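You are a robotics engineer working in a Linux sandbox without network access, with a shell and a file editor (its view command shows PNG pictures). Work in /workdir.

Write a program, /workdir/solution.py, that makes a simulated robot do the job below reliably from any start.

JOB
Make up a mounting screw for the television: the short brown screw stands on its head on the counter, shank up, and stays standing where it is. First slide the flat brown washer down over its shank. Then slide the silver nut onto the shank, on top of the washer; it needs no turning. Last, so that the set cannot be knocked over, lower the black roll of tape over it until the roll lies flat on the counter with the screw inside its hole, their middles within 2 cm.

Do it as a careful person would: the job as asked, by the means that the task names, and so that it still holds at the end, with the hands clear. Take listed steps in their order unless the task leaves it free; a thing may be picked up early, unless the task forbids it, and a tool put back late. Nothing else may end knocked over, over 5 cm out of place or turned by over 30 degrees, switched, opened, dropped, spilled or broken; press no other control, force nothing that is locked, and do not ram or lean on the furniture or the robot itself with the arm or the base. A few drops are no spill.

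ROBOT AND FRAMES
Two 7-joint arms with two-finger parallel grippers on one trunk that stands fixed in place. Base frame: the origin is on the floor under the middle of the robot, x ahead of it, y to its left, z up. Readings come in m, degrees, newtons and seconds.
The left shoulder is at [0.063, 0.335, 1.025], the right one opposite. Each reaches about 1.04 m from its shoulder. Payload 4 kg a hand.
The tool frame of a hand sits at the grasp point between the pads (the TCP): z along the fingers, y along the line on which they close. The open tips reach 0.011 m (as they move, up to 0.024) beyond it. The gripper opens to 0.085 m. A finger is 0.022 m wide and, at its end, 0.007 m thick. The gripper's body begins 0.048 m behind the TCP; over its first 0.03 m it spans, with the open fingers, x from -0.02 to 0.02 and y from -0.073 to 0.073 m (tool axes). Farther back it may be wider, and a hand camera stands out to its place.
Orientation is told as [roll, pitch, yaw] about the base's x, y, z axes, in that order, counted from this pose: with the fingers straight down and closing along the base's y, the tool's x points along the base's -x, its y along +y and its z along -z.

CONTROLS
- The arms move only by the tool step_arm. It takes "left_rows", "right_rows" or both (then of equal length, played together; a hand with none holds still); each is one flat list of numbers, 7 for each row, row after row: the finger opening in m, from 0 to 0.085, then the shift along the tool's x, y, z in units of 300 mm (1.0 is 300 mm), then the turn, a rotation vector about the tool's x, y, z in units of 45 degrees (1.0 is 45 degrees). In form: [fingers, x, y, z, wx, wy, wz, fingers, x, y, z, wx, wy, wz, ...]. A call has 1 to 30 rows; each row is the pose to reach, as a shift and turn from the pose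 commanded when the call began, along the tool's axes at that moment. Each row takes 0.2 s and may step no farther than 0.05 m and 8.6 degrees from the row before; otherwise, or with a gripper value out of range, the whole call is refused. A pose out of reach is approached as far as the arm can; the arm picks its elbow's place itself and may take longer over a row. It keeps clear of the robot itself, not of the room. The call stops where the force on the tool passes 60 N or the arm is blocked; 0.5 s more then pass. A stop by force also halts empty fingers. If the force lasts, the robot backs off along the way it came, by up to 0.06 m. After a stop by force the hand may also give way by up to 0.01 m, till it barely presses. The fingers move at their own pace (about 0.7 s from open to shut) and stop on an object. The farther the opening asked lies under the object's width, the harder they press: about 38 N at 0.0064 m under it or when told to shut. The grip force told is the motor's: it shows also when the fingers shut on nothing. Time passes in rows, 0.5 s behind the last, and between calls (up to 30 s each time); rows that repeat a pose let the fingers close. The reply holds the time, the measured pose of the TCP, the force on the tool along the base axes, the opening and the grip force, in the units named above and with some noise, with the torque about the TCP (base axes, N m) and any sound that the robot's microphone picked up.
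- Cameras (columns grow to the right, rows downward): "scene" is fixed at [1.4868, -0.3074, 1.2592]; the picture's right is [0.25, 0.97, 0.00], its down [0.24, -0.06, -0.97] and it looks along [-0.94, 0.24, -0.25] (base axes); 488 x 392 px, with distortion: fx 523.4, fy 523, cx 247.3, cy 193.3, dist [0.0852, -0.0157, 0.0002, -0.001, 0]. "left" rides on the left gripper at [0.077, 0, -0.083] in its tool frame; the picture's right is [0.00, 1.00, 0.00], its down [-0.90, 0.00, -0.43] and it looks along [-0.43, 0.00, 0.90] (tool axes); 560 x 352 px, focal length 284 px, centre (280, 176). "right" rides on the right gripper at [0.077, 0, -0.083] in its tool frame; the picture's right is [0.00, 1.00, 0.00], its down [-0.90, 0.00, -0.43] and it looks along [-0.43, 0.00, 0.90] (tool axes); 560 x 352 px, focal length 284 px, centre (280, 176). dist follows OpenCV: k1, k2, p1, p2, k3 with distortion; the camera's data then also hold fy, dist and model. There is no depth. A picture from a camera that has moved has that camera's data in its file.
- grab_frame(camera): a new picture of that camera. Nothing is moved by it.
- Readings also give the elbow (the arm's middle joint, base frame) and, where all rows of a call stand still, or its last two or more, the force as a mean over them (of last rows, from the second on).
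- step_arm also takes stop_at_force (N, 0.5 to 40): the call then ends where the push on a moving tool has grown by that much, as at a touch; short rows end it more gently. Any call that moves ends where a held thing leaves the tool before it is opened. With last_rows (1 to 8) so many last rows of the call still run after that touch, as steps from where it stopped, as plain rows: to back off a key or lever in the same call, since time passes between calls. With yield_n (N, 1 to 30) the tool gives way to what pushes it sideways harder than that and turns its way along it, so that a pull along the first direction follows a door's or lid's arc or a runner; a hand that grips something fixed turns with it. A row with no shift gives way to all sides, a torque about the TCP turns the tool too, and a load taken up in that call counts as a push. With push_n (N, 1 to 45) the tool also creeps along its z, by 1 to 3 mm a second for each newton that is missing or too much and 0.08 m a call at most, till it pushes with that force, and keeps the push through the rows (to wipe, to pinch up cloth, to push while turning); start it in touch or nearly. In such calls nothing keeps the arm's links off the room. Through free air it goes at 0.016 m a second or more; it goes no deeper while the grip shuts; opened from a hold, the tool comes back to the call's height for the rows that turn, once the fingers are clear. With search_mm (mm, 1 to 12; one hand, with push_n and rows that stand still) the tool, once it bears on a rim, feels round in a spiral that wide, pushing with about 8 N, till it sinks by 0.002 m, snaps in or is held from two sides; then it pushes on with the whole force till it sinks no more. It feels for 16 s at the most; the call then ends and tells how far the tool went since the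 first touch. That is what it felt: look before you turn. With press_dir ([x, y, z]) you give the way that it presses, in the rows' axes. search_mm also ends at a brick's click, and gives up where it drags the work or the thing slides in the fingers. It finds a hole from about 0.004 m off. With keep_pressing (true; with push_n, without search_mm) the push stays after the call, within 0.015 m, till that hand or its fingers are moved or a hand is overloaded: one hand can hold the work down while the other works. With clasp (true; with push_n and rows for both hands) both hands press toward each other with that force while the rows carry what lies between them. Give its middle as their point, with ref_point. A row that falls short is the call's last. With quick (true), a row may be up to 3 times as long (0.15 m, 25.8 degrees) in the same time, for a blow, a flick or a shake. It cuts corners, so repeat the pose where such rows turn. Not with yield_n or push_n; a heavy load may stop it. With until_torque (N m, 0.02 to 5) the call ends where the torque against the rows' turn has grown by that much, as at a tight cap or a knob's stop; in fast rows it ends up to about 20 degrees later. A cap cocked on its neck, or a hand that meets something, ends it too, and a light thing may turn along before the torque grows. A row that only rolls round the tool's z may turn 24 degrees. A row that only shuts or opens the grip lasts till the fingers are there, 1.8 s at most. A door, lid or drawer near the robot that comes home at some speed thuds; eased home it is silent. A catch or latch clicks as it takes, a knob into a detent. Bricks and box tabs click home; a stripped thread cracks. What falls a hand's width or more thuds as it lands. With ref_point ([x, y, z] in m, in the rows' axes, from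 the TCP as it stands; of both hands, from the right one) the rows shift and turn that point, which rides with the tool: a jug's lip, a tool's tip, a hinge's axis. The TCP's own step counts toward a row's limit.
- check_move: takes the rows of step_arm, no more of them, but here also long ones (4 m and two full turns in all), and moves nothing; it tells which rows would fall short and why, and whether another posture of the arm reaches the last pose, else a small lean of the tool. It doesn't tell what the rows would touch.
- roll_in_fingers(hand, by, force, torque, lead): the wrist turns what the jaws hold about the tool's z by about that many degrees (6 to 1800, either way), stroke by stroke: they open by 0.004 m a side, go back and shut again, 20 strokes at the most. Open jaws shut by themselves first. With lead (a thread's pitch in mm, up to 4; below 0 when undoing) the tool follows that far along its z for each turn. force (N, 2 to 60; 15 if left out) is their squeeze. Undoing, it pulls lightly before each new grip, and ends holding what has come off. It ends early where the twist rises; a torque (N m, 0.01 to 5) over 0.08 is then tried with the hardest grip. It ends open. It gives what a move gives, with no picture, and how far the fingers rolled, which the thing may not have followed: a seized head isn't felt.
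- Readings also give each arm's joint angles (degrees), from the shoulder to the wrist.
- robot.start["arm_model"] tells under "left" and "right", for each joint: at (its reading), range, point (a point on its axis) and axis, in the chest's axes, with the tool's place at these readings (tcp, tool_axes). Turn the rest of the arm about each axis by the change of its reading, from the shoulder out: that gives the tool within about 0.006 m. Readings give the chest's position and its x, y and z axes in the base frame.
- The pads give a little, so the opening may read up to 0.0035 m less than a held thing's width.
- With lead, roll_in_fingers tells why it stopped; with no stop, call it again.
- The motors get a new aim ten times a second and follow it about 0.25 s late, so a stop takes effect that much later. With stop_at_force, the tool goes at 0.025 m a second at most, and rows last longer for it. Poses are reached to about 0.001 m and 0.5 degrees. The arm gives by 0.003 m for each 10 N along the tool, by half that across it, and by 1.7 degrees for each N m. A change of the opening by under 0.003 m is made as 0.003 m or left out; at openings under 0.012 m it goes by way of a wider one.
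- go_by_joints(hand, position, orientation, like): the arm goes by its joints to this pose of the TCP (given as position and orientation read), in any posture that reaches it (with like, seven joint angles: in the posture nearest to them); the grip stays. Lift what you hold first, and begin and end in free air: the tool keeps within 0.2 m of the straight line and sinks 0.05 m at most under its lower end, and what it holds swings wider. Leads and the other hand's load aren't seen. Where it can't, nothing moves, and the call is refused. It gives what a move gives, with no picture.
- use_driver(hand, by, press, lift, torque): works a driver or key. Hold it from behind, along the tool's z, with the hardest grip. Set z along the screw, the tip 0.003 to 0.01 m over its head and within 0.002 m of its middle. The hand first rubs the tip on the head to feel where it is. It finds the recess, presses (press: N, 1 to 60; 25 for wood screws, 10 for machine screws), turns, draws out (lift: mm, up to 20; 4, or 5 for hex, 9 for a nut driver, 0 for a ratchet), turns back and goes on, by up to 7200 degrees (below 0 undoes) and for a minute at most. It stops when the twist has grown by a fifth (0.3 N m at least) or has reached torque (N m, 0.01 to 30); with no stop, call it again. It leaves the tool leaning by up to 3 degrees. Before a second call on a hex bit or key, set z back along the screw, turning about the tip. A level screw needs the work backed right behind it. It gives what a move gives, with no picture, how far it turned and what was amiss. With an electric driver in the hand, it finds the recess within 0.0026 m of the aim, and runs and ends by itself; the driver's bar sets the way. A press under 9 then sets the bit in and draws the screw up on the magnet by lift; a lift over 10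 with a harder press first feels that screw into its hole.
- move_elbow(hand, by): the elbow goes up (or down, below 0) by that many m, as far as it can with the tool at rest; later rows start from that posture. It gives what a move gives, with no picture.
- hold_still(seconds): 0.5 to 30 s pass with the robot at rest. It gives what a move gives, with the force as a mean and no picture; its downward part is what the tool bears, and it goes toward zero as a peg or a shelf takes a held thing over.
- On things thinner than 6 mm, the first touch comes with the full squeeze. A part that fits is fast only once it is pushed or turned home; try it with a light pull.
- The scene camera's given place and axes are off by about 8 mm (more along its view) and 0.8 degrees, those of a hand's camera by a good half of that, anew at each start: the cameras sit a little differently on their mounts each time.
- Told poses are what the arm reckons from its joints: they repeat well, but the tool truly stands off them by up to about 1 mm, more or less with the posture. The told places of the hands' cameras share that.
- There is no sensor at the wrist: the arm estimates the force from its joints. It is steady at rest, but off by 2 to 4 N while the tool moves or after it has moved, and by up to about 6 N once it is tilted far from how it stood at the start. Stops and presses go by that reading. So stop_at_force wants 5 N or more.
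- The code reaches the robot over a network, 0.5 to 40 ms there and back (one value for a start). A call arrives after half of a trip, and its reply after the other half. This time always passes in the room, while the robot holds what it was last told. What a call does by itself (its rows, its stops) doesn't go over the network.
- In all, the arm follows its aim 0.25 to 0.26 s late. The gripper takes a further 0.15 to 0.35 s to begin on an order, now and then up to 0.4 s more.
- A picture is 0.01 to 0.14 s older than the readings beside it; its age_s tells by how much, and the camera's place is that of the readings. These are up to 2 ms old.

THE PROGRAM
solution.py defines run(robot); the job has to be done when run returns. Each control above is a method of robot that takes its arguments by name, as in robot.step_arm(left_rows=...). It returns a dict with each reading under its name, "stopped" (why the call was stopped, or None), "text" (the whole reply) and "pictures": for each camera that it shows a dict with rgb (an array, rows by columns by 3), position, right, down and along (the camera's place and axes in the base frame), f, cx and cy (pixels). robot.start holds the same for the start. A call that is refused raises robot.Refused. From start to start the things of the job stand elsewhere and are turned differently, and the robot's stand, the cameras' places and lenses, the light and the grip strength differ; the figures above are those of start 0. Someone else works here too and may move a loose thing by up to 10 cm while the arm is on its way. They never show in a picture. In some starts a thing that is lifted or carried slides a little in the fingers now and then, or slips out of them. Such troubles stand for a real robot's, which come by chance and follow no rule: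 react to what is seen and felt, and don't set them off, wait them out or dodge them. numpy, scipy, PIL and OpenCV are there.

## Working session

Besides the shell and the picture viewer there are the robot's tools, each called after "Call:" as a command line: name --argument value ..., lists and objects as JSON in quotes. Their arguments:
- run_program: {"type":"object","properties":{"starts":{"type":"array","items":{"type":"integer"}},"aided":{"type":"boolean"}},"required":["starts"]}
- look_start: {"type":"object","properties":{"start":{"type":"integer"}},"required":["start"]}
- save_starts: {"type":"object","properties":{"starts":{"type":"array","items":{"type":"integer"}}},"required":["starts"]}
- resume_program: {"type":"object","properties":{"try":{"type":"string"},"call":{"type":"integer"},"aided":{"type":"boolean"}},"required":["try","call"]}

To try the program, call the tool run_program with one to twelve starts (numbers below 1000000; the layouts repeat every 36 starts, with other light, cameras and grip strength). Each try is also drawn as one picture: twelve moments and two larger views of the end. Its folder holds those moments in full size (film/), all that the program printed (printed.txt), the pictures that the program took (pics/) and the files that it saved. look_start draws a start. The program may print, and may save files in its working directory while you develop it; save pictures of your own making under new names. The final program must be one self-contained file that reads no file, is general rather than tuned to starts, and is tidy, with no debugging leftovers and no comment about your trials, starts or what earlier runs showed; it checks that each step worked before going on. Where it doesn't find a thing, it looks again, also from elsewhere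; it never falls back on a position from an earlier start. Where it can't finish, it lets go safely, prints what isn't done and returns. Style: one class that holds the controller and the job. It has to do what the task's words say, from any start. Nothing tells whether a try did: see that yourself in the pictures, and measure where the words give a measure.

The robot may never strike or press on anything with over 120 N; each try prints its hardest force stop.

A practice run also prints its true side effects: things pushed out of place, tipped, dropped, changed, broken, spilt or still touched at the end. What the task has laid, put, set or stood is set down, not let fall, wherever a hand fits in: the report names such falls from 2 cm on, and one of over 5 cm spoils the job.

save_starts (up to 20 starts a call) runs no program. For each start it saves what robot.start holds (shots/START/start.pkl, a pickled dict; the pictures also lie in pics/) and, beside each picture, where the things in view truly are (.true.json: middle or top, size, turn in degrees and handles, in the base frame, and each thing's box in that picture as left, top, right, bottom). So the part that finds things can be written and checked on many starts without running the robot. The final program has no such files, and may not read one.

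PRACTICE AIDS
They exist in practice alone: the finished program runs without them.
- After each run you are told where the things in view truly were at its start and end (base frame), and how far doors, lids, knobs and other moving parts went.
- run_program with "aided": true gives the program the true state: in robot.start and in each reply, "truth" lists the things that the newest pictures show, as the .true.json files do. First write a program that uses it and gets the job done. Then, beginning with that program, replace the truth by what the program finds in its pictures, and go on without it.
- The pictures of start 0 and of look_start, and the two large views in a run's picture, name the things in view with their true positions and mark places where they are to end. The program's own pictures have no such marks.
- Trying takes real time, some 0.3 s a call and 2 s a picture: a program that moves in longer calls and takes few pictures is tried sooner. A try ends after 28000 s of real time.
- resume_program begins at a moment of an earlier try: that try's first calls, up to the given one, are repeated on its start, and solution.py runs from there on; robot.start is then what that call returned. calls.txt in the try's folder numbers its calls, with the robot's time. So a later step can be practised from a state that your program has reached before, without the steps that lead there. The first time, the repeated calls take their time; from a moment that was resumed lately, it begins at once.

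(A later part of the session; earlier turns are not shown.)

```bash
cd /workdir; ls; cat build.sh; wc -l dev/*.py; cat dev/head.py dev/arm.py
```

```text
build.sh
dev
fr.py
lg.sh
mont.py
pics
pr.py
pr3.py
runs
shots
solution.py
start0
summ.py
view
zoom.py
#!/bin/bash
cd /workdir; cat dev/head.py dev/arm.py dev/vision.py dev/job.py > solution.py
[ "$1" = debug ] && cat dev/debug.py >> solution.py
python3 -c "import solution" && wc -l solution.py
  153 dev/arm.py
   50 dev/arm_old.py
   60 dev/ba1.py
   39 dev/base.py
   57 dev/debug.py
   31 dev/e1.py
   44 dev/e2.py
   34 dev/e3.py
   27 dev/e4.py
   73 dev/e5.py
   20 dev/e6.py
   30 dev/e7.py
   29 dev/exp1.py
   33 dev/exp2.py
   28 dev/exp3.py
   26 dev/exp4.py
   32 dev/exp5.py
   25 dev/exp6.py
   54 dev/head.py
  292 dev/job.py
    9 dev/reach.py
   26 dev/rect.py
   20 dev/t_alpha.py
   19 dev/t_ba.py
   14 dev/t_close.py
   19 dev/t_detect.py
   21 dev/t_nut.py
   12 dev/t_rad.py
   14 dev/t_reach.py
   25 dev/t_set.py
    9 dev/t_show.py
   22 dev/t_yaw.py
  234 dev/vision.py
  195 dev/vision_old.py
   28 dev/vlib.py
 1804 total
"""Slide a washer and a nut onto a standing screw, then lay a roll of tape round it."""
from types import SimpleNamespace

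import cv2
import numpy as np
from scipy.optimize import least_squares
from scipy.spatial.transform import Rotation

MM = 0.001
UP = np.array([0.0, 0.0, 1.0])

# The robot.
SHOULDER = {"left": np.array([0.063, 0.335, 1.025]), "right": np.array([0.063, -0.335, 1.025])}
SPAN = (0.28, 0.715)  # usable distance from the shoulder to the wrist
WRIST = 0.309  # from the wrist to the TCP
OPEN = 0.085
FINGER_SIDE = 11 * MM
TOUCH = 5  # N
PARK = np.array([0.27, 0.42, 1.18])
MOUNT_PLACE = np.array([0.077, 0.0, -0.0825])
MOUNT_AXES = np.array([[0.0, 1.0, 0.0], [-0.9028, 0.0, -0.43], [-0.43, 0.0, 0.9028]]).T
BLEED = 0.1  # px; how much an edge in a picture tends to creep toward its dark side

# The work.
COUNTER = 0.9
PARTS_AREA = ((0.28, -0.5), (0.8, 0.5))
TAPE_AREA = ((0.3, -0.5), (1.05, 0.45))
LOOKOUTS = ((0.47, 0.2), (0.47, -0.22), (0.68, -0.22), (0.85, -0.2), (0.68, 0.18), (0.55, 0.0),
            (0.4, -0.08), (0.42, -0.36), (0.62, -0.36), (0.78, -0.03), (0.6, 0.33), (0.4, 0.36))
WORK_HEIGHT = 62 * MM  # of the TCP over the counter, where the fingers clear all that lies there
SHANK_TOP = 21.7 * MM
CARRY_HEIGHT = 28 * MM  # of a carried part's underside
RADIUS = {"screw": 10.5 * MM, "washer": 13.2 * MM, "stack": 13.2 * MM, "nut": 9.0 * MM, "tape": 31.0 * MM}
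LOBES = {"screw": 10, "washer": 10, "stack": 10, "nut": 6, "tape": 1}
# Ways onto the shank's tip, as (row, mm ahead of it, mm over it, degrees of tilt). The washer's hole has less play
# than the arm has scatter, so it is hooked over the tip at a slant and then levelled, which centres it.
STRAIGHT = ((0, 0.0, 5.0, 0), (5, 0.0, -3.4, 0), (6, 0.0, -3.4, 0))
HOOKED = ((0, -2.0, 4.0, 28), (3, -2.0, 0.2, 28), (8, 1.2, -0.4, 28), (13, 2.1, -0.8, 15), (17, 2.6, -1.7, 5),
          (20, 0.8, -3.4, 0))
# width: across its flats; spare: extra opening round it; clearance: of the finger tips over the counter;
# swings: turns of the hand (degrees) that find two flats; seat: height of its underside at the end;
# play: between its hole and what goes through that.
PARTS = {
    "washer": SimpleNamespace(width=25.6 * MM, spare=8.5 * MM, clearance=-0.5 * MM, swings=(0, 10, -10),
                              seat=5.3 * MM, play=0.4 * MM, entry=HOOKED),
    "nut": SimpleNamespace(width=16.6 * MM, spare=11 * MM, clearance=1.6 * MM, swings=(0, 20, -20),
                           seat=8.3 * MM, play=1.3 * MM, entry=STRAIGHT),
    "tape": SimpleNamespace(width=61.0 * MM, spare=20 * MM, clearance=3.0 * MM, swings=(0,),
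                            seat=0.0, play=3.0 * MM, entry=STRAIGHT),
}
SURE = 0.6  # the score from which a fit is believed
CLEAR = 0.75  # the score from which it leaves no doubt
GRASPS = 8  # for each part
THREADINGS = 12  # for each grasp


class Job:
    """The controller of the two arms and the job that they do."""

    def __init__(self, robot):
        self.robot = robot
        self.state = dict(robot.start)
        self.aim = {hand: self.pose(hand) for hand in SHOULDER}
        self.grip = dict.fromkeys(SHOULDER, OPEN)
        self.mount = {hand: np.zeros(6) for hand in SHOULDER}
        self.calibrated = set()
        self.hand = None
        self.held = None
        self.base = "screw"  # becomes "stack" once the washer hides the screw's head
        self.places = {}
        self.hints = {kind: [] for kind in RADIUS}

    # ------------------------------------------------------------------ arms

    @staticmethod
    def turn(axis, degrees):
        return Rotation.from_euler(axis, degrees, degrees=True).as_matrix()

    @staticmethod
    def bearing(vector):
        return np.degrees(np.arctan2(vector[1], vector[0]))

    @staticmethod
    def tip(opening):
        """How far the finger tips reach beyond the TCP; they swing on links."""
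        return np.sqrt(0.057 ** 2 - (opening / 2 - 6 * MM) ** 2) - 32.8 * MM

    def attitude(self, heading, lean=0.0):
        """Tool axes with the camera toward heading and the fingers leaning out that way (degrees)."""
        return self.turn("z", heading) @ self.turn("y", -lean) @ np.diag([1.0, -1.0, -1.0])

    def pose(self, hand):
        axes = Rotation.from_euler("xyz", self.state[hand + "_orientation"], degrees=True).as_matrix()
        return np.array(self.state[hand + "_position"]), axes @ np.diag([-1.0, 1.0, -1.0])

    def reaches(self, hand, place, heading, lean):
        wrist = place + WORK_HEIGHT * UP - WRIST * self.attitude(heading, lean)[:, 2]
        return SPAN[0] < np.linalg.norm(wrist - SHOULDER[hand]) < SPAN[1]

    def least_lean(self, hand, place, swing=0.0):
        """The least lean at which the hand can work at place, heading swing degrees off its arm's line."""
        heading = self.bearing(place - SHOULDER[hand]) + swing
        return next((lean for lean in range(0, 70, 2) if self.reaches(hand, place, heading, lean)), 90)

    def follow(self, poses, feel=False):
        """Take the working hand through poses, one for each row; with feel, only till it touches."""
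        hand = self.hand
        start, start_axes = self.aim[hand]
        rows = []
        for place, axes in poses:
            twist = Rotation.from_matrix(start_axes.T @ axes).as_rotvec(degrees=True)
            rows += [self.grip[hand], *(start_axes.T @ (place - start) / 0.3).tolist(), *(twist / 45).tolist()]
        options = {"stop_at_force": TOUCH} if feel else {}
        self.state.update(self.robot.step_arm(**{hand + "_rows": rows}, **options))
        stopped = self.state["stopped"] or ""
        reached, reached_axes = self.pose(hand)
        place, axes = poses[-1]
        if "row's line" in stopped:
            way = place - start
            place = start + way * np.clip((reached - start) @ way / max(way @ way, 1e-12), 0, 1)
        elif stopped or np.linalg.norm(reached - place) > 4 * MM:
            place, axes = reached, reached_axes
        else:
            place = place + 0.3 * (reached - place) * [1, 1, 0]
        self.aim[hand] = place, axes
        if self.held and ("left the tool" in stopped or not self.grips(self.held.kind)):
            self.places[self.held.kind] = np.r_[self.held_pose()[0][:2], COUNTER]
            self.held = None
            raise RuntimeError("it slipped out of the fingers")

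    def move(self, place=None, axes=None, grip=None, speed=0.2, feel=False, rest=0):
        """Take the working hand straight to a pose, and let it rest there for so many rows."""
        start, start_axes = self.aim[self.hand]
        shift = np.zeros(3) if place is None else place - start
        twist = Rotation.from_matrix(np.eye(3) if axes is None else axes @ start_axes.T).as_rotvec()
        if grip is not None:
            self.grip[self.hand] = grip
        count = max(np.linalg.norm(shift) / (0.2 * speed), np.degrees(np.linalg.norm(twist)) / 8)
        count = int(np.clip(np.ceil(count), 1, 30 - rest))
        shares = np.r_[np.arange(1, count + 1) / count, np.ones(rest)]
        self.follow([(start + share * shift, Rotation.from_rotvec(share * twist).as_matrix() @ start_axes)
                     for share in shares], feel)

    def grips(self, kind):
        return abs(self.state[self.hand + "_width"] - PARTS[kind].width) < 3.5 * MM

    def rise(self, height):
        """Go straight up till the tool is that high over the counter."""
        place = self.aim[self.hand][0]
        if place[2] < COUNTER + height - 2 * MM:
            self.move(np.r_[place[:2], COUNTER + height], speed=0.1)

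    def park(self):
        self.rise(WORK_HEIGHT)
        place = PARK * np.array([1, np.sign(SHOULDER[self.hand][1]), 1])
        self.move(place, self.attitude(self.bearing(place - SHOULDER[self.hand])), grip=OPEN)

    def use(self, hand):
        """Make this the working hand, with the other one out of its way."""
        if self.hand not in (None, hand):
            self.park()
        self.hand = hand

    def get_ready(self):
        """Park both hands with the elbows up and the wrists in the middle of their range."""
        for self.hand, shoulder in SHOULDER.items():
            side = np.sign(shoulder[1])
            place = PARK * np.array([1, side, 1]) + 0.04 * UP
            heading = self.bearing(place - shoulder)
            self.rise(place[2] - COUNTER)
            self.move(place)
            self.state.update(self.robot.go_by_joints(
                hand=self.hand, position=place.tolist(), orientation=[0.0, 0.0, float(heading % 360 - 180)],
                like=[float(-side * heading), 0.0, 0.0, 80.0, 0.0, 100.0, 0.0]))
            self.aim[self.hand] = self.pose(self.hand)
        self.hand = None

    def look(self):
        self.state.update(self.robot.hold_still(seconds=0.5))
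        picture = self.robot.grab_frame(camera=self.hand)["pictures"][self.hand]
        return self.make_view(self.hand, picture, *self.pose(self.hand), self.state[self.hand + "_width"])

    def best_hand(self, *places):
        """The hand that reaches all these places with the least lean."""
        def effort(hand):
            lean = max(self.least_lean(hand, place) for place in places)
            return lean + 10 * max(np.linalg.norm(place - SHOULDER[hand]) for place in places) - (hand == self.hand)
        return min(SHOULDER, key=effort)

    def look_over(self, place):
        """A picture from high up with the camera looking straight down, as near to place as it gets."""
        self.use(self.best_hand(place))
        self.rise(WORK_HEIGHT)
        shoulder = SHOULDER[self.hand]
        heading = self.bearing(place - shoulder)
        distance = np.clip(np.linalg.norm((place - shoulder)[:2]) - 0.04, 0.36, 0.74)
        spot = shoulder + self.turn("z", heading) @ [distance, 0, COUNTER + 0.16 - shoulder[2]]
        self.move(spot, self.attitude(heading, 25), grip=OPEN)
        return self.look()

    def look_at(self, place, swing=0.0):
        """A picture from close by, with place between the open fingers."""
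        self.rise(WORK_HEIGHT)
        lean = min(self.least_lean(self.hand, place), 60)
        axes = self.attitude(self.bearing(place - SHOULDER[self.hand]), lean) @ self.turn("z", swing)
        self.move(place + axes[:, 2] * WORK_HEIGHT / axes[2, 2], axes, grip=OPEN)
        return self.look()
```

```bash
cd /workdir; cat dev/vision.py
```

```text
    # ------------------------------------------------------------------ pictures

    def make_view(self, hand, picture, place, axes, gap):
        """Bundle a hand camera's picture with the pose and the opening that the tool had for it."""
        image = cv2.GaussianBlur(picture["rgb"].astype(np.float32), (0, 0), 0.6)
        red, blue = image[::4, ::4, 0], image[::4, ::4, 2]
        bright = red >= np.median(red)
        return SimpleNamespace(
            hand=hand, image=image, place=place, axes=axes, gap=gap, f=picture["f"],
            centre=np.array([picture["cx"], picture["cy"]]) - 0.5,
            tint=float(np.median(blue[bright] / (red[bright] + 1))))

    def camera(self, view, mount=None):
        """Place and axes of the camera; mount is its shift (m) and turn (rad) on the hand."""
        mount = self.mount[view.hand] if mount is None else mount
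        return (view.place + view.axes @ (MOUNT_PLACE + mount[:3]),
                view.axes @ MOUNT_AXES @ Rotation.from_rotvec(mount[3:]).as_matrix())

    def project(self, view, points):
        eye, axes = self.camera(view)
        local = (points - eye) @ axes
        return local[..., :2] / np.maximum(local[..., 2:], 1e-3) * view.f + view.centre

    def in_sight(self, view, points):
        """Which points lie within the picture and not behind a finger."""
        pixels = self.project(view, points)
        seen = ((pixels > 3) & (pixels < np.array(view.image.shape[1::-1]) - 4)).all(-1)
        eye = MOUNT_PLACE + self.mount[view.hand][:3]
        rays = (points - view.place) @ view.axes - eye
        for side in (FINGER_SIDE, 0.0, -FINGER_SIDE):
            share = np.minimum((eye[0] - side) / np.maximum(-rays[..., :1], 1e-6), 1)
            x, y, z = np.moveaxis(eye + share * rays, -1, 0)
            beyond = np.abs(y) - view.gap / 2
            seen &= (x > FINGER_SIDE + MM) | (z > self.tip(view.gap) + 2 * MM) | (beyond < -MM) | (beyond > 0.03)
        return seen

    @staticmethod
    def sample(image, pixels):
        flat = pixels.reshape(-1, pixels.shape[-2], 2).astype(np.float32)
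        colours = cv2.remap(image, flat, None, cv2.INTER_LINEAR, borderMode=cv2.BORDER_REPLICATE)
        return colours.reshape(pixels.shape[:-1] + (3,))

    @staticmethod
    def model(kind, eye, tint):
        """The edges that a part shows to an eye, in mm from the middle of its underside.

        Each is (points, which of them show, the colour change on crossing outward).
        """
        angle = np.arange(90) * 2 * np.pi / 90
        bearing = np.arctan2(eye[1], eye[0])
        facing, aside = np.cos(angle - bearing), np.abs(np.sin(angle - bearing))
        everywhere = np.ones(angle.size, bool)
        off_brown = np.array([-0.35 * tint, 0.0, 1.0]) * 2.3
        off_grey = np.array([tint, 0.0, -1.0]) * 3.0
        lighter = np.full(3, 0.4)

        def ring(radius, near, far):
            wall_shows = facing * np.hypot(eye[0], eye[1]) > radius
            return np.c_[radius * np.cos(angle), radius * np.sin(angle), np.where(wall_shows, near, far)]

        def not_behind(radius, half_width):
            return (facing > 0) | (radius * aside > half_width)

        def shank():
            side = np.array([-np.sin(bearing), np.cos(bearing), 0.0]) * 2.5
            rise = np.linspace(8.0, 20.5, 14)[:, None] * UP
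            for points in (rise[::-1] - side, rise + side):
                behind = points + (points - eye) * ((points[:, 2] - 5.33) / (eye[2] - points[:, 2]))[:, None]
                yield points, np.hypot(behind[:, 0], behind[:, 1]) > 11.5, off_brown

        rim = 13.16 + 0.305 * np.cos(10 * angle)
        if kind == "washer":
            return [(ring(rim, 0.4, 1.8), everywhere, off_brown),
                    (ring(2.8, 2.5, 0.5)[::3], (aside < 0.8)[::3], -off_brown)]
        if kind == "stack":
            return [(ring(rim, 0.4, 1.8) + UP * PARTS["washer"].seat / MM, not_behind(rim, 8.0), off_brown)]
        if kind == "screw":
            head = 10.46 + 0.23 * np.cos(10 * angle)
            return [(ring(head, 3.76, 5.33), not_behind(head, 4.0), off_brown), *shank()]
        if kind == "nut":
            return [(ring(8.3, 7.6, 7.6), everywhere, off_grey), (ring(4.1, 8.0, 8.0), everywhere, lighter)]
        return [(ring(31.0, 0.5, 19.0), everywhere, lighter), (ring(20.45, 19.0, 19.0), everywhere, -lighter)]

    def trace(self, view, kind, place, axes):
        """The model's edge points in sight, with their pixels, normals and colour changes; None if few are."""
        eye = axes.T @ (self.camera(view)[0] - place) / MM
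        rows = []
        for points, shown, change in self.model(kind, eye, view.tint):
            pixels = self.project(view, place + points * MM @ axes.T)
            along = np.gradient(pixels, axis=0)
            normals = np.c_[-along[:, 1], along[:, 0]] / (np.hypot(*along.T)[:, None] + 1e-9)
            rows.append(np.c_[points * MM, pixels, normals, np.tile(change, (len(points), 1))][shown])
        rows = np.vstack(rows)
        seen = self.in_sight(view, place + rows[:, :3] @ axes.T)
        return np.split(rows[seen], [3, 5, 7], axis=1) if seen.mean() > 0.55 else None

    def contrast(self, view, pixels, normals, change):
        """The colour step across the normals, and the same measured against the brightness there."""
        outer = self.sample(view.image, pixels + 0.75 * normals)
        inner = self.sample(view.image, pixels - 0.75 * normals)
        step = ((outer - inner) * change).sum(-1)
        return step, step / ((outer + inner).mean(-1) / 2 + 20)

    def merit(self, view, pixels, normals, change):
        return np.tanh(self.contrast(view, pixels, normals, change)[1] / 0.25).mean(-1)

    def find_edges(self, view, pixels, normals, change, reach):
        """For each model point, how far along its normal the picture's edge lies, and how strong it is."""
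        offsets = np.arange(-reach - 0.5, reach + 0.51, 0.25)
        step, strength = self.contrast(view, pixels + offsets[:, None, None] * normals, normals, change)
        columns = np.arange(len(pixels))
        best = np.argmax((strength * (1 - 0.3 * (offsets[:, None] / reach) ** 2))[1:-1], axis=0) + 1
        for _ in range(3):
            climb = np.argmax([step[best + k, columns] for k in (-1, 0, 1)], axis=0) - 1
            best = np.clip(best + climb, 1, len(offsets) - 2)
        low, top, high = (step[best + k, columns] for k in (-1, 0, 1))
        between = np.clip((high - low) / (2 * np.maximum(2 * top - low - high, 1e-6)), -1, 1)
        return offsets[best] + 0.25 * between, strength[best, columns]

    def search(self, view, kind, place, axes, window, depth):
        """The best place for a model on a grid within window, and within depth up or down."""
        edges = self.trace(view, kind, place, axes)
        if not edges:
            return place
        pixels, normals, change = (column[::2] for column in edges[1:])
        eye = self.camera(view)[0]
        scale = view.f / np.linalg.norm(place - eye)
        stride = min(1.2 * MM, 1.2 / scale)
        steps = np.arange(-(window // stride), window // stride + 1) * stride
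        places = place + np.stack(np.meshgrid(steps, steps, 0.0), -1).reshape(-1, 3)
        zoom_step = 1.5 / (RADIUS[kind] * scale)
        count = round(depth / (eye[2] - place[2]) / zoom_step)
        zooms = 1 + np.arange(-count, count + 1) * zoom_step
        middles, outline = self.project(view, places)[:, None], pixels - self.project(view, place)
        merits = np.array([self.merit(view, middles + outline * zoom, normals, change) for zoom in zooms])
        zoom, spot = np.unravel_index(np.argmax(merits), merits.shape)
        return eye + (places[spot] - eye) / zooms[zoom]

    def fit(self, view, kind, place, axes=np.eye(3), window=4 * MM, depth=0.0, tilt=0.0):
        """Fit a part's model to a picture, starting within window of place.

        It may also rise or sink by about depth (m) and tip by about tilt (rad).
        The score is the share of its edges that were found.
        """
        result = SimpleNamespace(kind=kind, view=view, place=place, axes=axes, score=0.0)
        place = self.search(view, kind, place, axes, window, depth)
        scale = view.f / np.linalg.norm(place - self.camera(view)[0])
        freedom = np.array([1.0, 1.0, depth, tilt, tilt, 1.0, BLEED])
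        total = np.zeros(7)
        for stage, reach in enumerate((3.0, 2.0, 1.5, 1.25, 1.0, 2.0)):
            if stage == 1 and LOBES[kind] == 10:
                turns = [axes @ self.turn("z", 360 / LOBES[kind] * k / 8) for k in range(8)]
                traces = [self.trace(view, kind, place, turned) for turned in turns]
                axes = turns[np.argmax([self.merit(view, *edges[1:]) if edges else -1 for edges in traces])]
            edges = self.trace(view, kind, place, axes)
            if not edges:
                return result
            points, pixels, normals, change = edges
            darker = -np.sign(change.sum(1))
            offset, strength = self.find_edges(
                view, pixels + (darker * total[6] * BLEED)[:, None] * normals, normals, change, reach)
            hits = np.clip(strength / 0.06 - 0.5, 0, 1) * (np.abs(offset) < 0.5 + 0.2 * MM * scale)
            found = SimpleNamespace(kind=kind, view=view, place=place, axes=axes, score=float(hits.mean()))
            arms = points @ axes.T
            motions = [np.broadcast_to(a, arms.shape) for a in np.eye(3)] + [np.cross(a, arms) for a in np.eye(3)]
            slopes = [((self.project(view, place + arms + 1e-5 * m) - pixels) * normals).sum(1) / 1e-5 for m in motions]
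            slopes = np.array(slopes + [darker]).T * freedom
            step = np.zeros(7)
            for _ in range(4):
                weight = np.clip(strength / 0.2, 0, 1) / (1 + ((offset - slopes @ step) / (0.3 * reach)) ** 2) ** 2
                weighted = slopes.T * weight
                step = np.linalg.solve(weighted @ slopes + np.eye(7), weighted @ offset - total)
            total += step
            place = place + (step * freedom)[:3]
            axes = Rotation.from_rotvec((step * freedom)[3:6]).as_matrix() @ axes
        return found

    def candidates(self, view, kind):
        """Places on the counter where the picture shows a spot of the part's colour and size."""
        eye, axes = self.camera(view)
        extent = min(1.4 * (eye[2] - COUNTER), 0.45)
        middle = eye + axes[:, 2] * (COUNTER - eye[2]) / axes[2, 2]
        steps = np.arange(-extent, extent, RADIUS[kind] / 10)
        level = COUNTER + {"screw": 5, "stack": 7, "washer": 1, "nut": 8, "tape": 15}[kind] * MM
        grid = np.stack(np.broadcast_arrays(middle[0] + steps[:, None], middle[1] + steps, level), -1)
        top = self.sample(view.image, self.project(view, grid))
        ground = cv2.medianBlur(np.clip(top, 0, 255).astype(np.uint8), 55).astype(np.float32)
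        red, _, blue = np.moveaxis(np.log((top + 8) / (ground + 8)), -1, 0)
        distance = np.hypot(*np.mgrid[-17:18, -17:18])

        def mean(image, inner, outer):
            band = (distance >= inner) & (distance < outer)
            return cv2.filter2D(image, -1, band / band.sum())

        if kind == "nut":
            look = np.clip((blue - red) / 0.2, -1, 1)
        elif kind == "tape":
            look = np.clip(-red / 0.7, 0, 1) - np.clip((red - blue) / 0.3, 0, 1)
        else:
            look = np.minimum(np.clip(-blue / 0.6, 0, 1), np.clip((red - blue) / 0.15, 0, 1))
        response = mean(look, {"tape": 6.5, "stack": 6.5}.get(kind, 3), 9.5) - mean(np.abs(look), 12, 17)
        if kind == "nut":
            response = response / 2 + np.minimum(mean(blue, 5.5, 8.5) - mean(blue, 0, 3.5), 1) / 2
        response *= self.in_sight(view, grid)
        near, far = TAPE_AREA if kind == "tape" else PARTS_AREA
        response *= ((grid[..., :2] > near) & (grid[..., :2] < far)).all(-1)
        peaks = np.argwhere((response == cv2.dilate(response, np.ones((15, 15)))) & (response > 0.12))
        return [np.r_[grid[i, j, :2], COUNTER] for i, j in sorted(peaks, key=lambda p: -response[tuple(p)])[:5]]

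    def fit_on_counter(self, view, kind, place, window):
        """Fit a part that lies on the counter; a fit at the wrong scale loses its score."""
        found = self.fit(view, kind, place, window=window, depth=2 * MM if view.hand in self.calibrated else 20 * MM)
        eye = self.camera(view)[0]
        found.score *= np.exp(-((found.place[2] - COUNTER) / (eye[2] - COUNTER) / 0.2) ** 6)
        if kind == "screw" and found.score > 0.3:
            beneath = eye + (found.place - eye) * (COUNTER - eye[2]) / (found.place[2] - eye[2])
            found.score *= self.fit_on_counter(view, "washer", beneath, 5 * MM).score < 0.7
        found.place = np.r_[found.place[:2], COUNTER]
        return found

    def flats(self, found):
        """The direction that one of the nut's sides faces, in degrees; a streak on its top runs to each."""
        angle = np.arange(120) * 2 * np.pi / 120
        circles = np.array([np.c_[r * np.cos(angle), r * np.sin(angle), np.full(120, 7.9)] for r in (5.5, 6.2, 6.9, 7.4)])
        shade = np.log(self.sample(found.view.image, self.project(found.view, found.place + circles * MM)) + 20)
        shade = shade.mean((0, 2))
        streaks = np.abs(2 * shade - np.roll(shade, 4) - np.roll(shade, -4))
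        return np.degrees(np.angle(streaks @ np.exp(6j * angle))) / 6

    def detect(self, view, kind):
        """Fits of the part at the picture's candidates, the best first."""
        fits = [self.fit_on_counter(view, kind, place, 0.3 * RADIUS[kind]) for place in self.candidates(view, kind)]
        return sorted(fits, key=lambda found: -found.score)
```

```bash
cd /workdir; cat dev/job.py; cat dev/debug.py
```

```text
    # ------------------------------------------------------------------ finding

    def note(self, view, kinds):
        """Keep the likely places of these parts that a picture shows."""
        for kind in kinds:
            self.hints[kind] += [found for found in self.detect(view, kind) if found.score > SURE - 0.1]

    def inspect(self, kind, place):
        """Look at a place from close by, and if need be from one side too. Gives the part's fit there, or None."""
        for swing in (0, 35):
            view = self.look_at(place, swing)
            found = self.fit_on_counter(view, kind, place, 18 * MM)
            if found.score > SURE:
                return found
            self.note(view, [kind])
            if found.score < 0.35:
                break
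        return None

    def find(self, kind):
        """Search the counter for a part till a close look shows it, beginning where it was seen last."""
        lookouts = [np.r_[spot, COUNTER] for spot in LOOKOUTS]
        last = self.places.pop(kind, None)
        if last is not None:
            lookouts = [last] + sorted(lookouts, key=lambda spot: np.linalg.norm(spot - last))
            self.hints[kind] = []
        screw = [] if kind == self.base else [self.places[self.base]]
        in_vain = []
        while True:
            hints = [hint for hint in self.hints[kind]
                     if sum(np.linalg.norm(hint.place - place) < 12 * MM for place in in_vain) <= (hint.score > CLEAR)]
            if hints and len(in_vain) < len(LOOKOUTS):
                hint = max(hints, key=lambda hint: hint.score)
                self.hints[kind] = [other for other in hints if np.linalg.norm(other.place - hint.place) > 12 * MM]
                self.use(self.best_hand(hint.place, *screw))
                found = self.inspect(kind, hint.place)
                if found:
                    self.places[kind] = found.place
                    return found
                in_vain.append(hint.place)
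                if hint.score > CLEAR:
                    lookouts.insert(0, hint.place)
            elif lookouts:
                self.note(self.look_over(lookouts.pop(0)), {kind, *(part for part in PARTS if part not in self.places)})
            else:
                raise LookupError(f"the {kind} is nowhere to be seen")

    def calibrate(self):
        """Work out how the camera sits on the working hand, from pictures of the screw from all sides."""
        hand, place = self.hand, self.places[self.base]
        heading = self.bearing(place - SHOULDER[hand])
        self.rise(WORK_HEIGHT)
        fits = []
        for swing, ahead, aside, above in ((0, 0, 0, 60), (-70, 0, 0, 0), (-70, -70, 0, 0), (0, -30, 60, 0),
                                           (0, -30, -60, 0), (70, -70, 0, 0), (70, 0, 0, 0), (0, 0, 0, 0)):
            spot = place + self.turn("z", heading + swing) @ [ahead, aside, above] * MM
            lean = self.least_lean(hand, spot)
            self.move(spot + (45 + lean) * MM * UP, self.attitude(heading, lean) @ self.turn("z", -swing), grip=OPEN)
            fits.append(self.fit(self.look(), self.base, place, window=18 * MM, depth=20 * MM))
        middle = 5.5 * MM * UP

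        def errors(guess, good):
            misses = []
            for found in good:
                seen, expected = ((point + middle - eye) @ axes for point, (eye, axes) in (
                    (found.place, self.camera(found.view)), (np.r_[guess[6:], COUNTER], self.camera(found.view, guess[:6]))))
                misses += list((expected[:2] / expected[2] - seen[:2] / seen[2]) * found.view.f / 0.3)
            return np.r_[misses, guess[:3] / (6 * MM), guess[3:6] / 0.008]

        for _ in range(3):
            good = [found for found in fits if found.score > SURE]
            solved = least_squares(errors, np.r_[self.mount[hand], place[:2]], x_scale=MM, loss="soft_l1", args=(good,))
            self.mount[hand], place = solved.x[:6], np.r_[solved.x[6:], COUNTER]
            fits = [self.fit(found.view, self.base, place, window=0) for found in fits]
        if sum(found.score > SURE and np.linalg.norm(found.place - place) < MM for found in fits) < 6:
            self.mount[hand] = np.zeros(6)
            self.find(self.base)
            raise RuntimeError("the pictures of the screw disagree")
        self.places[self.base] = place
        self.calibrated.add(hand)

    # ------------------------------------------------------------------ handling

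    def stance(self, place, *leans):
        """The heading nearest to the arm's line with which the hand works at place with these leans."""
        line = self.bearing(place - SHOULDER[self.hand])
        return next((line + swing for swing in (0, 20, -20, 40, -40, 60, -60)
                     if all(self.reaches(self.hand, place, line + swing, lean) for lean in leans)), line)

    def plan_grasp(self, found):
        """Heading and lean that take a part by two flats, clear of the screw, and reach the screw as well."""
        part, screw = PARTS[found.kind], self.places[self.base]
        line = self.bearing(found.place - SHOULDER[self.hand])
        pitch = 60 if found.kind == "nut" else 15
        first = (self.flats(found) + 90 - line) % pitch if found.kind == "nut" else 0

        def lean_for(swing):
            return max(self.least_lean(self.hand, found.place, swing), self.least_lean(self.hand, screw))

        def effort(swing):
            x, y, _ = np.abs((screw - found.place) @ self.turn("z", line + swing))
            finger = np.array([FINGER_SIDE + 0.3 * MM * lean_for(swing), 6 * MM])
            room = np.linalg.norm(np.maximum(np.abs([x, y - (part.width + part.spare) / 2 - 6 * MM]) - finger, 0))
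            return abs(swing) + 3 * lean_for(swing) + 30 * max(RADIUS[self.base] + 6 * MM - room, 0) / MM

        swing = min((swing for swing in np.arange(first - 180, 180, pitch) if abs(swing) < 110), key=effort)
        return line + swing, min(lean_for(swing), 68)

    def grasp_point(self, kind, place, heading, lean):
        """The TCP's place when the fingers grip a part with their lowest corners on the counter."""
        tips = self.turn("z", heading) @ [min(0.7 * lean, 6.5) * MM, 0, FINGER_SIDE * np.sin(np.radians(lean))]
        return place + tips - self.attitude(heading, lean)[:, 2] * self.tip(PARTS[kind].width)

    def grasp(self, kind, place, heading, lean):
        """Feel for the counter round a part and shut the fingers on it. Gives the heading at which they hold it."""
        part = PARTS[kind]
        opening = part.width + part.spare
        point = self.grasp_point(kind, place, heading, lean)
        growth = (self.tip(part.width) - self.tip(opening)) * np.cos(np.radians(lean))
        self.move(point + (6 * MM - growth) * UP, speed=0.025, feel=True)
        self.move(point - (growth + 4 * MM) * UP, speed=0.01, feel=True)
        floor = self.pose(self.hand)[0][2] + growth - point[2]
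        if abs(floor) > 2.2 * MM:
            raise RuntimeError("the fingers did not come down on the counter")
        # A grip on two corners is wider than one on two flats, and lets the part swivel.
        for swing in part.swings:
            if swing:
                self.move(grip=opening, rest=3)
            self.move(self.grasp_point(kind, place, heading + swing, lean) + (floor + part.clearance) * UP,
                      self.attitude(heading + swing, lean))
            self.move(grip=part.width - 8 * MM, rest=4)
            if self.state[self.hand + "_width"] < part.width + 0.2 * MM:
                break
        return heading + swing

    def pick(self, kind):
        """Find a part, take it by its sides and lift it a little."""
        part = PARTS[kind]
        found = self.find(kind)
        if self.hand not in self.calibrated:
            self.calibrate()
            found = self.inspect(kind, found.place)
            if not found:
                raise RuntimeError("it is no longer where it was")
        heading, lean = self.plan_grasp(found)
        self.move(self.grasp_point(kind, found.place, heading, lean) + CARRY_HEIGHT * UP,
                  self.attitude(heading, lean), grip=part.width + part.spare, rest=2)
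        found = self.fit_on_counter(self.look(), kind, found.place, 6 * MM)
        if found.score < SURE:
            raise RuntimeError("it is no longer where it was")
        heading = self.grasp(kind, found.place, heading, lean)
        found = self.fit(self.look(), kind, found.place, found.axes, window=5 * MM)
        if not self.grips(kind) or found.score < SURE - 0.2:
            self.move(grip=part.width + part.spare, rest=3)
            raise RuntimeError("the fingers did not take it")
        away = found.place - self.places[self.base]
        shift = away * max(RADIUS[kind] + 0.03 - np.linalg.norm(away), 0) / np.linalg.norm(away) * (kind != "tape")
        self.held = SimpleNamespace(kind=kind, home=found.place + shift, home_heading=heading, heading=heading, lean=lean)
        self.hold_as(found)
        if shift.any():
            self.carry(self.held.home + 2 * MM * UP, speed=0.03)
        self.carry(self.held.home + CARRY_HEIGHT * UP, speed=0.06)

    def hold_as(self, found):
        """Keep a fit of the held part as its pose in the hand."""
        self.held.place = found.view.axes.T @ (found.place - found.view.place)
        self.held.axes = found.view.axes.T @ found.axes

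    def held_pose(self):
        place, axes = self.pose(self.hand)
        return place + axes @ self.held.place, axes @ self.held.axes

    def carrying_pose(self, target, tilt=0.0):
        """The tool's pose with the middle of the held part's underside at target and its far side tilted up."""
        axes = self.attitude(self.held.heading, self.held.lean)
        upright = -self.attitude(self.held.heading, tilt)[:, 2]
        axes = Rotation.align_vectors(upright, axes @ self.held.axes[:, 2])[0].as_matrix() @ axes
        return target - axes @ self.held.place, axes

    def carry(self, target, tilt=0.0, **options):
        self.move(*self.carrying_pose(target, tilt), **options)

    def release(self):
        part = PARTS[self.held.kind]
        self.places[self.held.kind] = np.r_[self.held_pose()[0][:2], COUNTER]
        self.held = None
        self.move(grip=part.width + part.spare, rest=4)
        self.rise(WORK_HEIGHT)

    def put_back(self):
        """Set the held part down where it was taken from."""
        self.carry(np.r_[self.held_pose()[0][:2], COUNTER + CARRY_HEIGHT], speed=0.03)
        self.held.heading = self.held.home_heading
        self.carry(self.held.home + CARRY_HEIGHT * UP)
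        self.carry(self.held.home - 6 * MM * UP, speed=0.012, feel=True)
        self.release()

    def take_aim(self):
        """Hold the part just short of the screw and measure both in one picture. Gives the screw's place."""
        held, screw = self.held, self.places[self.base]
        held.heading = self.stance(screw, *(held.lean + tilt for *_, tilt in PARTS[held.kind].entry))
        self.carry(screw + self.turn("z", held.heading) @ [-RADIUS[held.kind] - 16 * MM, 0, CARRY_HEIGHT])
        view = self.look()
        found = self.fit(view, held.kind, *self.held_pose(), window=5 * MM, tilt=0.1)
        if found.score < SURE - 0.2 or found.axes[2, 2] < np.cos(np.radians(12)):
            raise RuntimeError("it has shifted in the fingers")
        self.hold_as(found)
        found = self.fit_on_counter(view, self.base, screw, 6 * MM)
        if found.score < SURE:
            self.put_back()
            self.find(self.base)
            raise RuntimeError("the screw is no longer where it was")
        self.places[self.base] = found.place
        return found.place

    def enter(self, tip, entry):
        """Lead the held part's hole onto the tip of the shank. Tells whether it went on."""
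        ahead = self.turn("z", self.held.heading)[:, 0]
        rows, *columns = np.transpose(entry)
        path = zip(*(np.interp(np.arange(rows[-1] + 1), rows, column) for column in columns))
        poses = [self.carrying_pose(tip + (x * ahead + z * UP) * MM, tilt) for x, z, tilt in path]
        self.move(*poses[0], speed=0.03, rest=1)
        self.follow(poses[1:])
        return self.held_pose()[0][2] < tip[2] - 2 * MM

    def thread(self):
        """Lower the held part over the screw till it rests on its seat, and let go of it there."""
        part = PARTS[self.held.kind]
        for attempt in range(THREADINGS):
            screw = self.take_aim()
            # Later attempts spiral out round the measured place.
            spiral = self.turn("z", 137.5 * attempt) @ [0.6 * part.play * np.sqrt(max(attempt - 1, 0)), 0, 0]
            entered = self.enter(screw + spiral + SHANK_TOP * UP, part.entry)
            over = np.r_[self.held_pose()[0][:2], COUNTER]
            if entered:
                for _ in range(2):
                    self.carry(over + (part.seat - 3 * MM) * UP, speed=0.008, feel=True)
                    if self.held_pose()[0][2] < COUNTER + part.seat + 2.5 * MM:
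                        self.release()
                        return
            self.carry(over + CARRY_HEIGHT * UP, speed=0.02)
        raise RuntimeError("it does not go over the shank")

    def is_seated(self, kind):
        """Whether a picture, from one side or another, shows the part level at its place round the screw."""
        part, screw = PARTS[kind], self.places[self.base]
        model, level = ("stack", 0.0) if kind == "washer" else (kind, part.seat)
        for swing in (0, 40, -40):
            view = self.look_at(screw, swing)
            found = self.fit(view, model, screw + level * UP, window=part.play + 3 * MM, tilt=0.1 * (kind == "tape"))
            if found.score > SURE and found.axes[2, 2] > np.cos(np.radians(4)):
                if np.linalg.norm((found.place - screw)[:2]) < part.play + 2.5 * MM:
                    return True
        return False

    # ------------------------------------------------------------------ the job

    def fit_part(self, kind):
        """Bring one part onto the screw, starting over after any mishap."""
        for _ in range(GRASPS):
            lifted = False
            try:
                self.pick(kind)
                lifted = True
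                self.thread()
            except RuntimeError as trouble:
                print(f"{kind}: {trouble}")
                if self.held:
                    self.put_back()
                self.rise(WORK_HEIGHT)
            near = kind in self.places and np.linalg.norm(self.places[kind] - self.places[self.base]) < 0.015
            if lifted and near and self.is_seated(kind):
                return
        raise LookupError(f"no way was found to bring the {kind} onto the screw")

    def work(self):
        for hand in SHOULDER:
            view = self.make_view(hand, self.robot.start["pictures"][hand], *self.pose(hand), OPEN)
            self.note(view, ["screw", *PARTS])
        self.get_ready()
        self.find("screw")
        for kind in PARTS:
            self.fit_part(kind)
            if kind == "washer":
                self.base = "stack"
                self.places["stack"] = self.places["washer"]
        self.park()


def run(robot):
    Job(robot).work()


import pickle,traceback
def run(robot):
    np.set_printoptions(suppress=True,precision=2,linewidth=220)
    j=Job(robot); views=[]; log=open('log.txt','w'); ctx=[]; last={}
    def L(*a): print(f"{j.state['t']:6.1f}",'  '*len(ctx),*a,file=log,flush=True)
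    gf=robot.grab_frame
    class R:
        start=robot.start; Refused=robot.Refused
        def __getattr__(s,n): return getattr(robot,n)
        def grab_frame(s,camera):
            r=gf(camera=camera); p,A=j.pose(camera)
            views.append(dict(r['pictures'][camera],p=p,R=A,hand=camera,width=j.state[camera+'_width'],truth=r.get('truth',[]),tag='/'.join(ctx),mount=j.mount[camera].copy(),held=j.held and dict(vars(j.held)),t=j.state['t']))
            T={t['name'].split()[-1]:(t['centre'],t.get('tilt')) for t in r.get('truth',[]) if t['name'].split()[-1] in RADIUS}
            ch={k:v for k,v in T.items() if last.get(k)!=v}; last.update(T)
            L('PIC',len(views)-1,camera,ch or ''); return r
    j.robot=R()
    def wrap(name,show=None,quiet=False):
        f=getattr(j,name)
        def g(*a,**k):
            if not quiet: L(name,*[x for x in a if isinstance(x,(str,np.ndarray))]); ctx.append(name)
            try: r=f(*a,**k)
            finally:
                if not quiet: ctx.pop()
            if show: show(r,*a,**k)
            return r
        setattr(j,name,g)
    for n in ('find','inspect','pick','take_aim','thread','put_back','release','look_over','park'): wrap(n)
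    wrap('is_seated',lambda r,*a:L('seated',r))
    wrap('calibrate',lambda r:L('mount',j.mount[j.hand][:3]*1000,np.degrees(j.mount[j.hand][3:]),j.places[j.base]*1000))
    wrap('plan_grasp',lambda r,f:L('grasp',j.hand,np.array(r)),True)
    wrap('hold_as',lambda r,f:L('held',j.held.place*1000,'tilt',np.degrees(f.axes[:2,2]),'w',j.state[j.hand+'_width'],j.state[j.hand+'_grasp_force']),True)
    wrap('note',lambda r,v,ks:L('hints',{k:[(round(float(h.score),2),h.place[:2].round(3).tolist()) for h in j.hints[k]] for k in ks}),True)
    wrap('detect',quiet=True); det=j.detect; mute=[0]
    def det2(*a):
        mute[0]=1
        try: return det(*a)
        finally: mute[0]=0
    j.detect=det2
    wrap('fit',lambda r,*a,**k:mute[0] or L('fit',r.kind,r.place*1000,round(r.score,2)),True)
    fo=j.follow
    def follow(poses,feel=False):
        h=j.hand; place=poses[-1][0]; held=j.held
        try: fo(poses,feel)
        finally:
            r=j.state['stopped']
            if r or feel or 'enter' in ctx or np.linalg.norm(j.pose(h)[0]-place)>.003 or (held and not j.held):
                L('move',(j.pose(h)[0]-place)*1000, 'part-screw' if j.held else '',(j.held_pose()[0]-j.places[j.base])*1000 if j.held else '',j.state[h+'_wrist_force'],j.state[h+'_width'],(r or '')[:90])
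    j.follow=follow
    wrap('grasp',lambda r,*a:L('gripped',round(r-a[2]),j.state[j.hand+'_width'],j.state[j.hand+'_wrist_force']))
    wrap('enter',lambda r,*a:L('entered',r))
    import builtins
    globals()['print']=lambda *a,**k:(builtins.print(*a,**k),None if k else L('***',*a))
    try: j.work()
    except Exception: traceback.print_exc(); L(traceback.format_exc())
    pickle.dump(views,open('frames.pkl','wb'))
```

```bash
cd /workdir; ls runs | tail -12; ls runs/018_start17; head -c 1500 runs/018_start17/calls.txt; cat lg.sh summ.py dev/vlib.py fr.py
```

```text
016_start3
016_start5
017_start2
017_start3
018_start13
018_start16
018_start17
018_start18
018_start27
018_start31
018_start5
018_start7
calls.txt
film
film.png
frames.pkl
log.txt
pics
printed.txt
solution.py
1 4.2 s step_arm
2 7.6 s step_arm
3 16.9 s go_by_joints
4 18.0 s step_arm
5 20.1 s step_arm
6 29.1 s go_by_joints
7 32.0 s step_arm
8 33.0 s hold_still
9 33.0 s grab_frame
10 34.4 s step_arm
11 35.4 s hold_still
12 35.4 s grab_frame
13 36.9 s step_arm
14 37.9 s hold_still
15 38.0 s grab_frame
16 40.4 s step_arm
17 41.4 s hold_still
18 41.4 s grab_frame
19 42.4 s step_arm
20 43.4 s hold_still
21 43.4 s grab_frame
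22 45.8 s step_arm
23 46.8 s hold_still
24 46.8 s grab_frame
25 48.2 s step_arm
26 49.2 s hold_still
27 49.2 s grab_frame
28 51.6 s step_arm
29 52.6 s hold_still
30 52.6 s grab_frame
31 53.7 s step_arm
32 54.7 s hold_still
33 54.7 s grab_frame
34 57.0 s step_arm
35 58.0 s hold_still
36 58.1 s grab_frame
37 59.2 s step_arm
38 61.2 s step_arm
39 62.2 s hold_still
40 62.2 s grab_frame
41 64.2 s step_arm
42 65.2 s hold_still
43 65.2 s grab_frame
44 66.7 s step_arm
45 68.4 s step_arm
46 69.1 s step_arm
47 71.2 s step_arm
48 72.2 s hold_still
49 72.2 s grab_frame
50 74.0 s step_arm
51 74.9 s step_arm
52 76.3 s step_arm
53 77.3 s hold_still
54 77.3 s grab_frame
55 79.4 s step_arm
56 80.4 s hold_still
57 80.4 s grab_frame
58 82.0 s step_arm
59 83.0 s hold_still
60 83.1 s grab_frame
61 84.6 s step_arm
62 86.3 s step_arm
63 87.0 s step_arm
64 88.9 s step_arm
65 89.9 s hold_still
66 90.0 s grab_frame
67 91.7 s step_arm
68 92.6 s step_arm
69 94.1 s step_arm
70 95.1 s hold_still
71 95.1 s grab_frame
72 97.0 s step_arm
73 98.0 s hold_still
74 98.0 s grab_frame
75 99.6 s step_arm
76#!/bin/bash
# compact log
awk '/ calibrate$/{c=1} / mount /{c=0} !(c && (/fit /||/PIC [0-9]+ (left|right) $/))' $1/log.txt | sed -e 's/stopped in row \([0-9]*\) ([a-z ]*): the force on the tool changed.*/TOUCH r\1/' -e 's/  */ /g' | cut -c1-${2:-170}
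import sys,glob,re,pickle,numpy as np
for d in sorted(glob.glob(sys.argv[1])):
    L=open(d+'/log.txt').read(); ev=[]
    for l in L.split('\n'):
        m=re.search(r'gripped (\S+) (\S+)',l)
        if m: ev.append(f'g{m[1]}:{float(m[2])*1000:.1f}')
        m=re.search(r'pick (\w+)',l)
        if m and 'File' not in l: ev.append('|'+m[1][0].upper())
        if 'entered' in l: ev.append('in' if 'True' in l else 'BLOCKED')
        if 'seated True' in l: ev.append('ok')
        if 'seated False' in l: ev.append('NOTSEATED')
        if ' look_over' in l: ev.append('lo')
        if '***' in l: ev.append('['+l.split('***')[1].strip()[:40]+']')
        if 'Error' in l and 'raise' not in l and '***' not in l: ev.append(l.strip()[:60])
    print(d.split('/')[-1],' '.join(ev))
import pickle,json,sys,time,glob
sys.path.insert(0,'/workdir'); from mont import mont
src=''.join(open('/workdir/dev/'+f+'.py').read() for f in ('head','arm','vision'))
exec(src)
class V(Job):
    def __init__(self):
        self.mount={"left":np.zeros(6),"right":np.zeros(6)}; self.calibrated=set()
    def view(self,f):
        w=self.make_view(f['hand'],f,f['p'],f['R'],f['width']); w.rgb=f['rgb']; return w
np.set_printoptions(suppress=True,precision=2,linewidth=200)
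NAMES={'screw':'tube screw','washer':'tube washer','nut':'nut','tape':'insulating tape'}
def ori2R(o): return Rotation.from_euler('xyz',o,degrees=True).as_matrix()@np.diag([-1.,1,-1])
def draw(v,fit,s=5,r=40,gap=None,text='',dots=True):
    view=fit.view
    u,w=v.project(view,fit.place+[0,0,.005])
    im=cv2.cvtColor(view.rgb,cv2.COLOR_RGB2BGR)
    M=np.array([[s,0,-(u-r)*s],[0,s,-(w-r)*s]],float)
    c=cv2.warpAffine(im,M,(int(2*r*s),int(2*r*s)),flags=cv2.INTER_CUBIC)
    t=v.trace(view,fit.kind,fit.place,fit.axes); px=t[1] if t else []
    if dots:
      for p in px: cv2.circle(c,tuple(int(round(x)) for x in M@[*p,1]),1,(0,255,0),-1)
    cv2.putText(c,f'{fit.kind} {fit.score:.2f} {text}',(3,14),0,.45,(0,255,255))
    return c
def load(pat):
    for d in sorted(glob.glob(pat)):
        for i,f in enumerate(pickle.load(open(d+'/frames.pkl','rb'))):
            f['T']={t['name']:t for t in f['truth']}; f['id']=f"{d.split('start')[1]}.{i}"
            yield f
import sys,pickle,numpy as np,cv2
run=sys.argv[1]; F=pickle.load(open(run+'/frames.pkl','rb'))
ids=[int(x) for x in sys.argv[2].split(',')]
box=[int(x) for x in sys.argv[3].split(',')] if len(sys.argv)>3 else [180,130,380,300]
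z=float(sys.argv[4]) if len(sys.argv)>4 else 2.4
T=[]
for i in ids:
    im=F[i]['rgb'][box[1]:box[3],box[0]:box[2]]
    im=cv2.resize(im,None,fx=z,fy=z,interpolation=cv2.INTER_CUBIC)
    im=np.ascontiguousarray((255*(im/255.)**0.75).astype(np.uint8))
    cv2.putText(im,f"{i} w={F[i]['width']}",(4,16),0,.55,(255,255,0),1); T.append(im)
n=max(1,min(len(T),1450//T[0].shape[1]))
while len(T)%n: T.append(np.zeros_like(T[0]))
cv2.imwrite('view/a.png',np.vstack([np.hstack(T[i:i+n]) for i in range(0,len(T),n)])[...,::-1])
```

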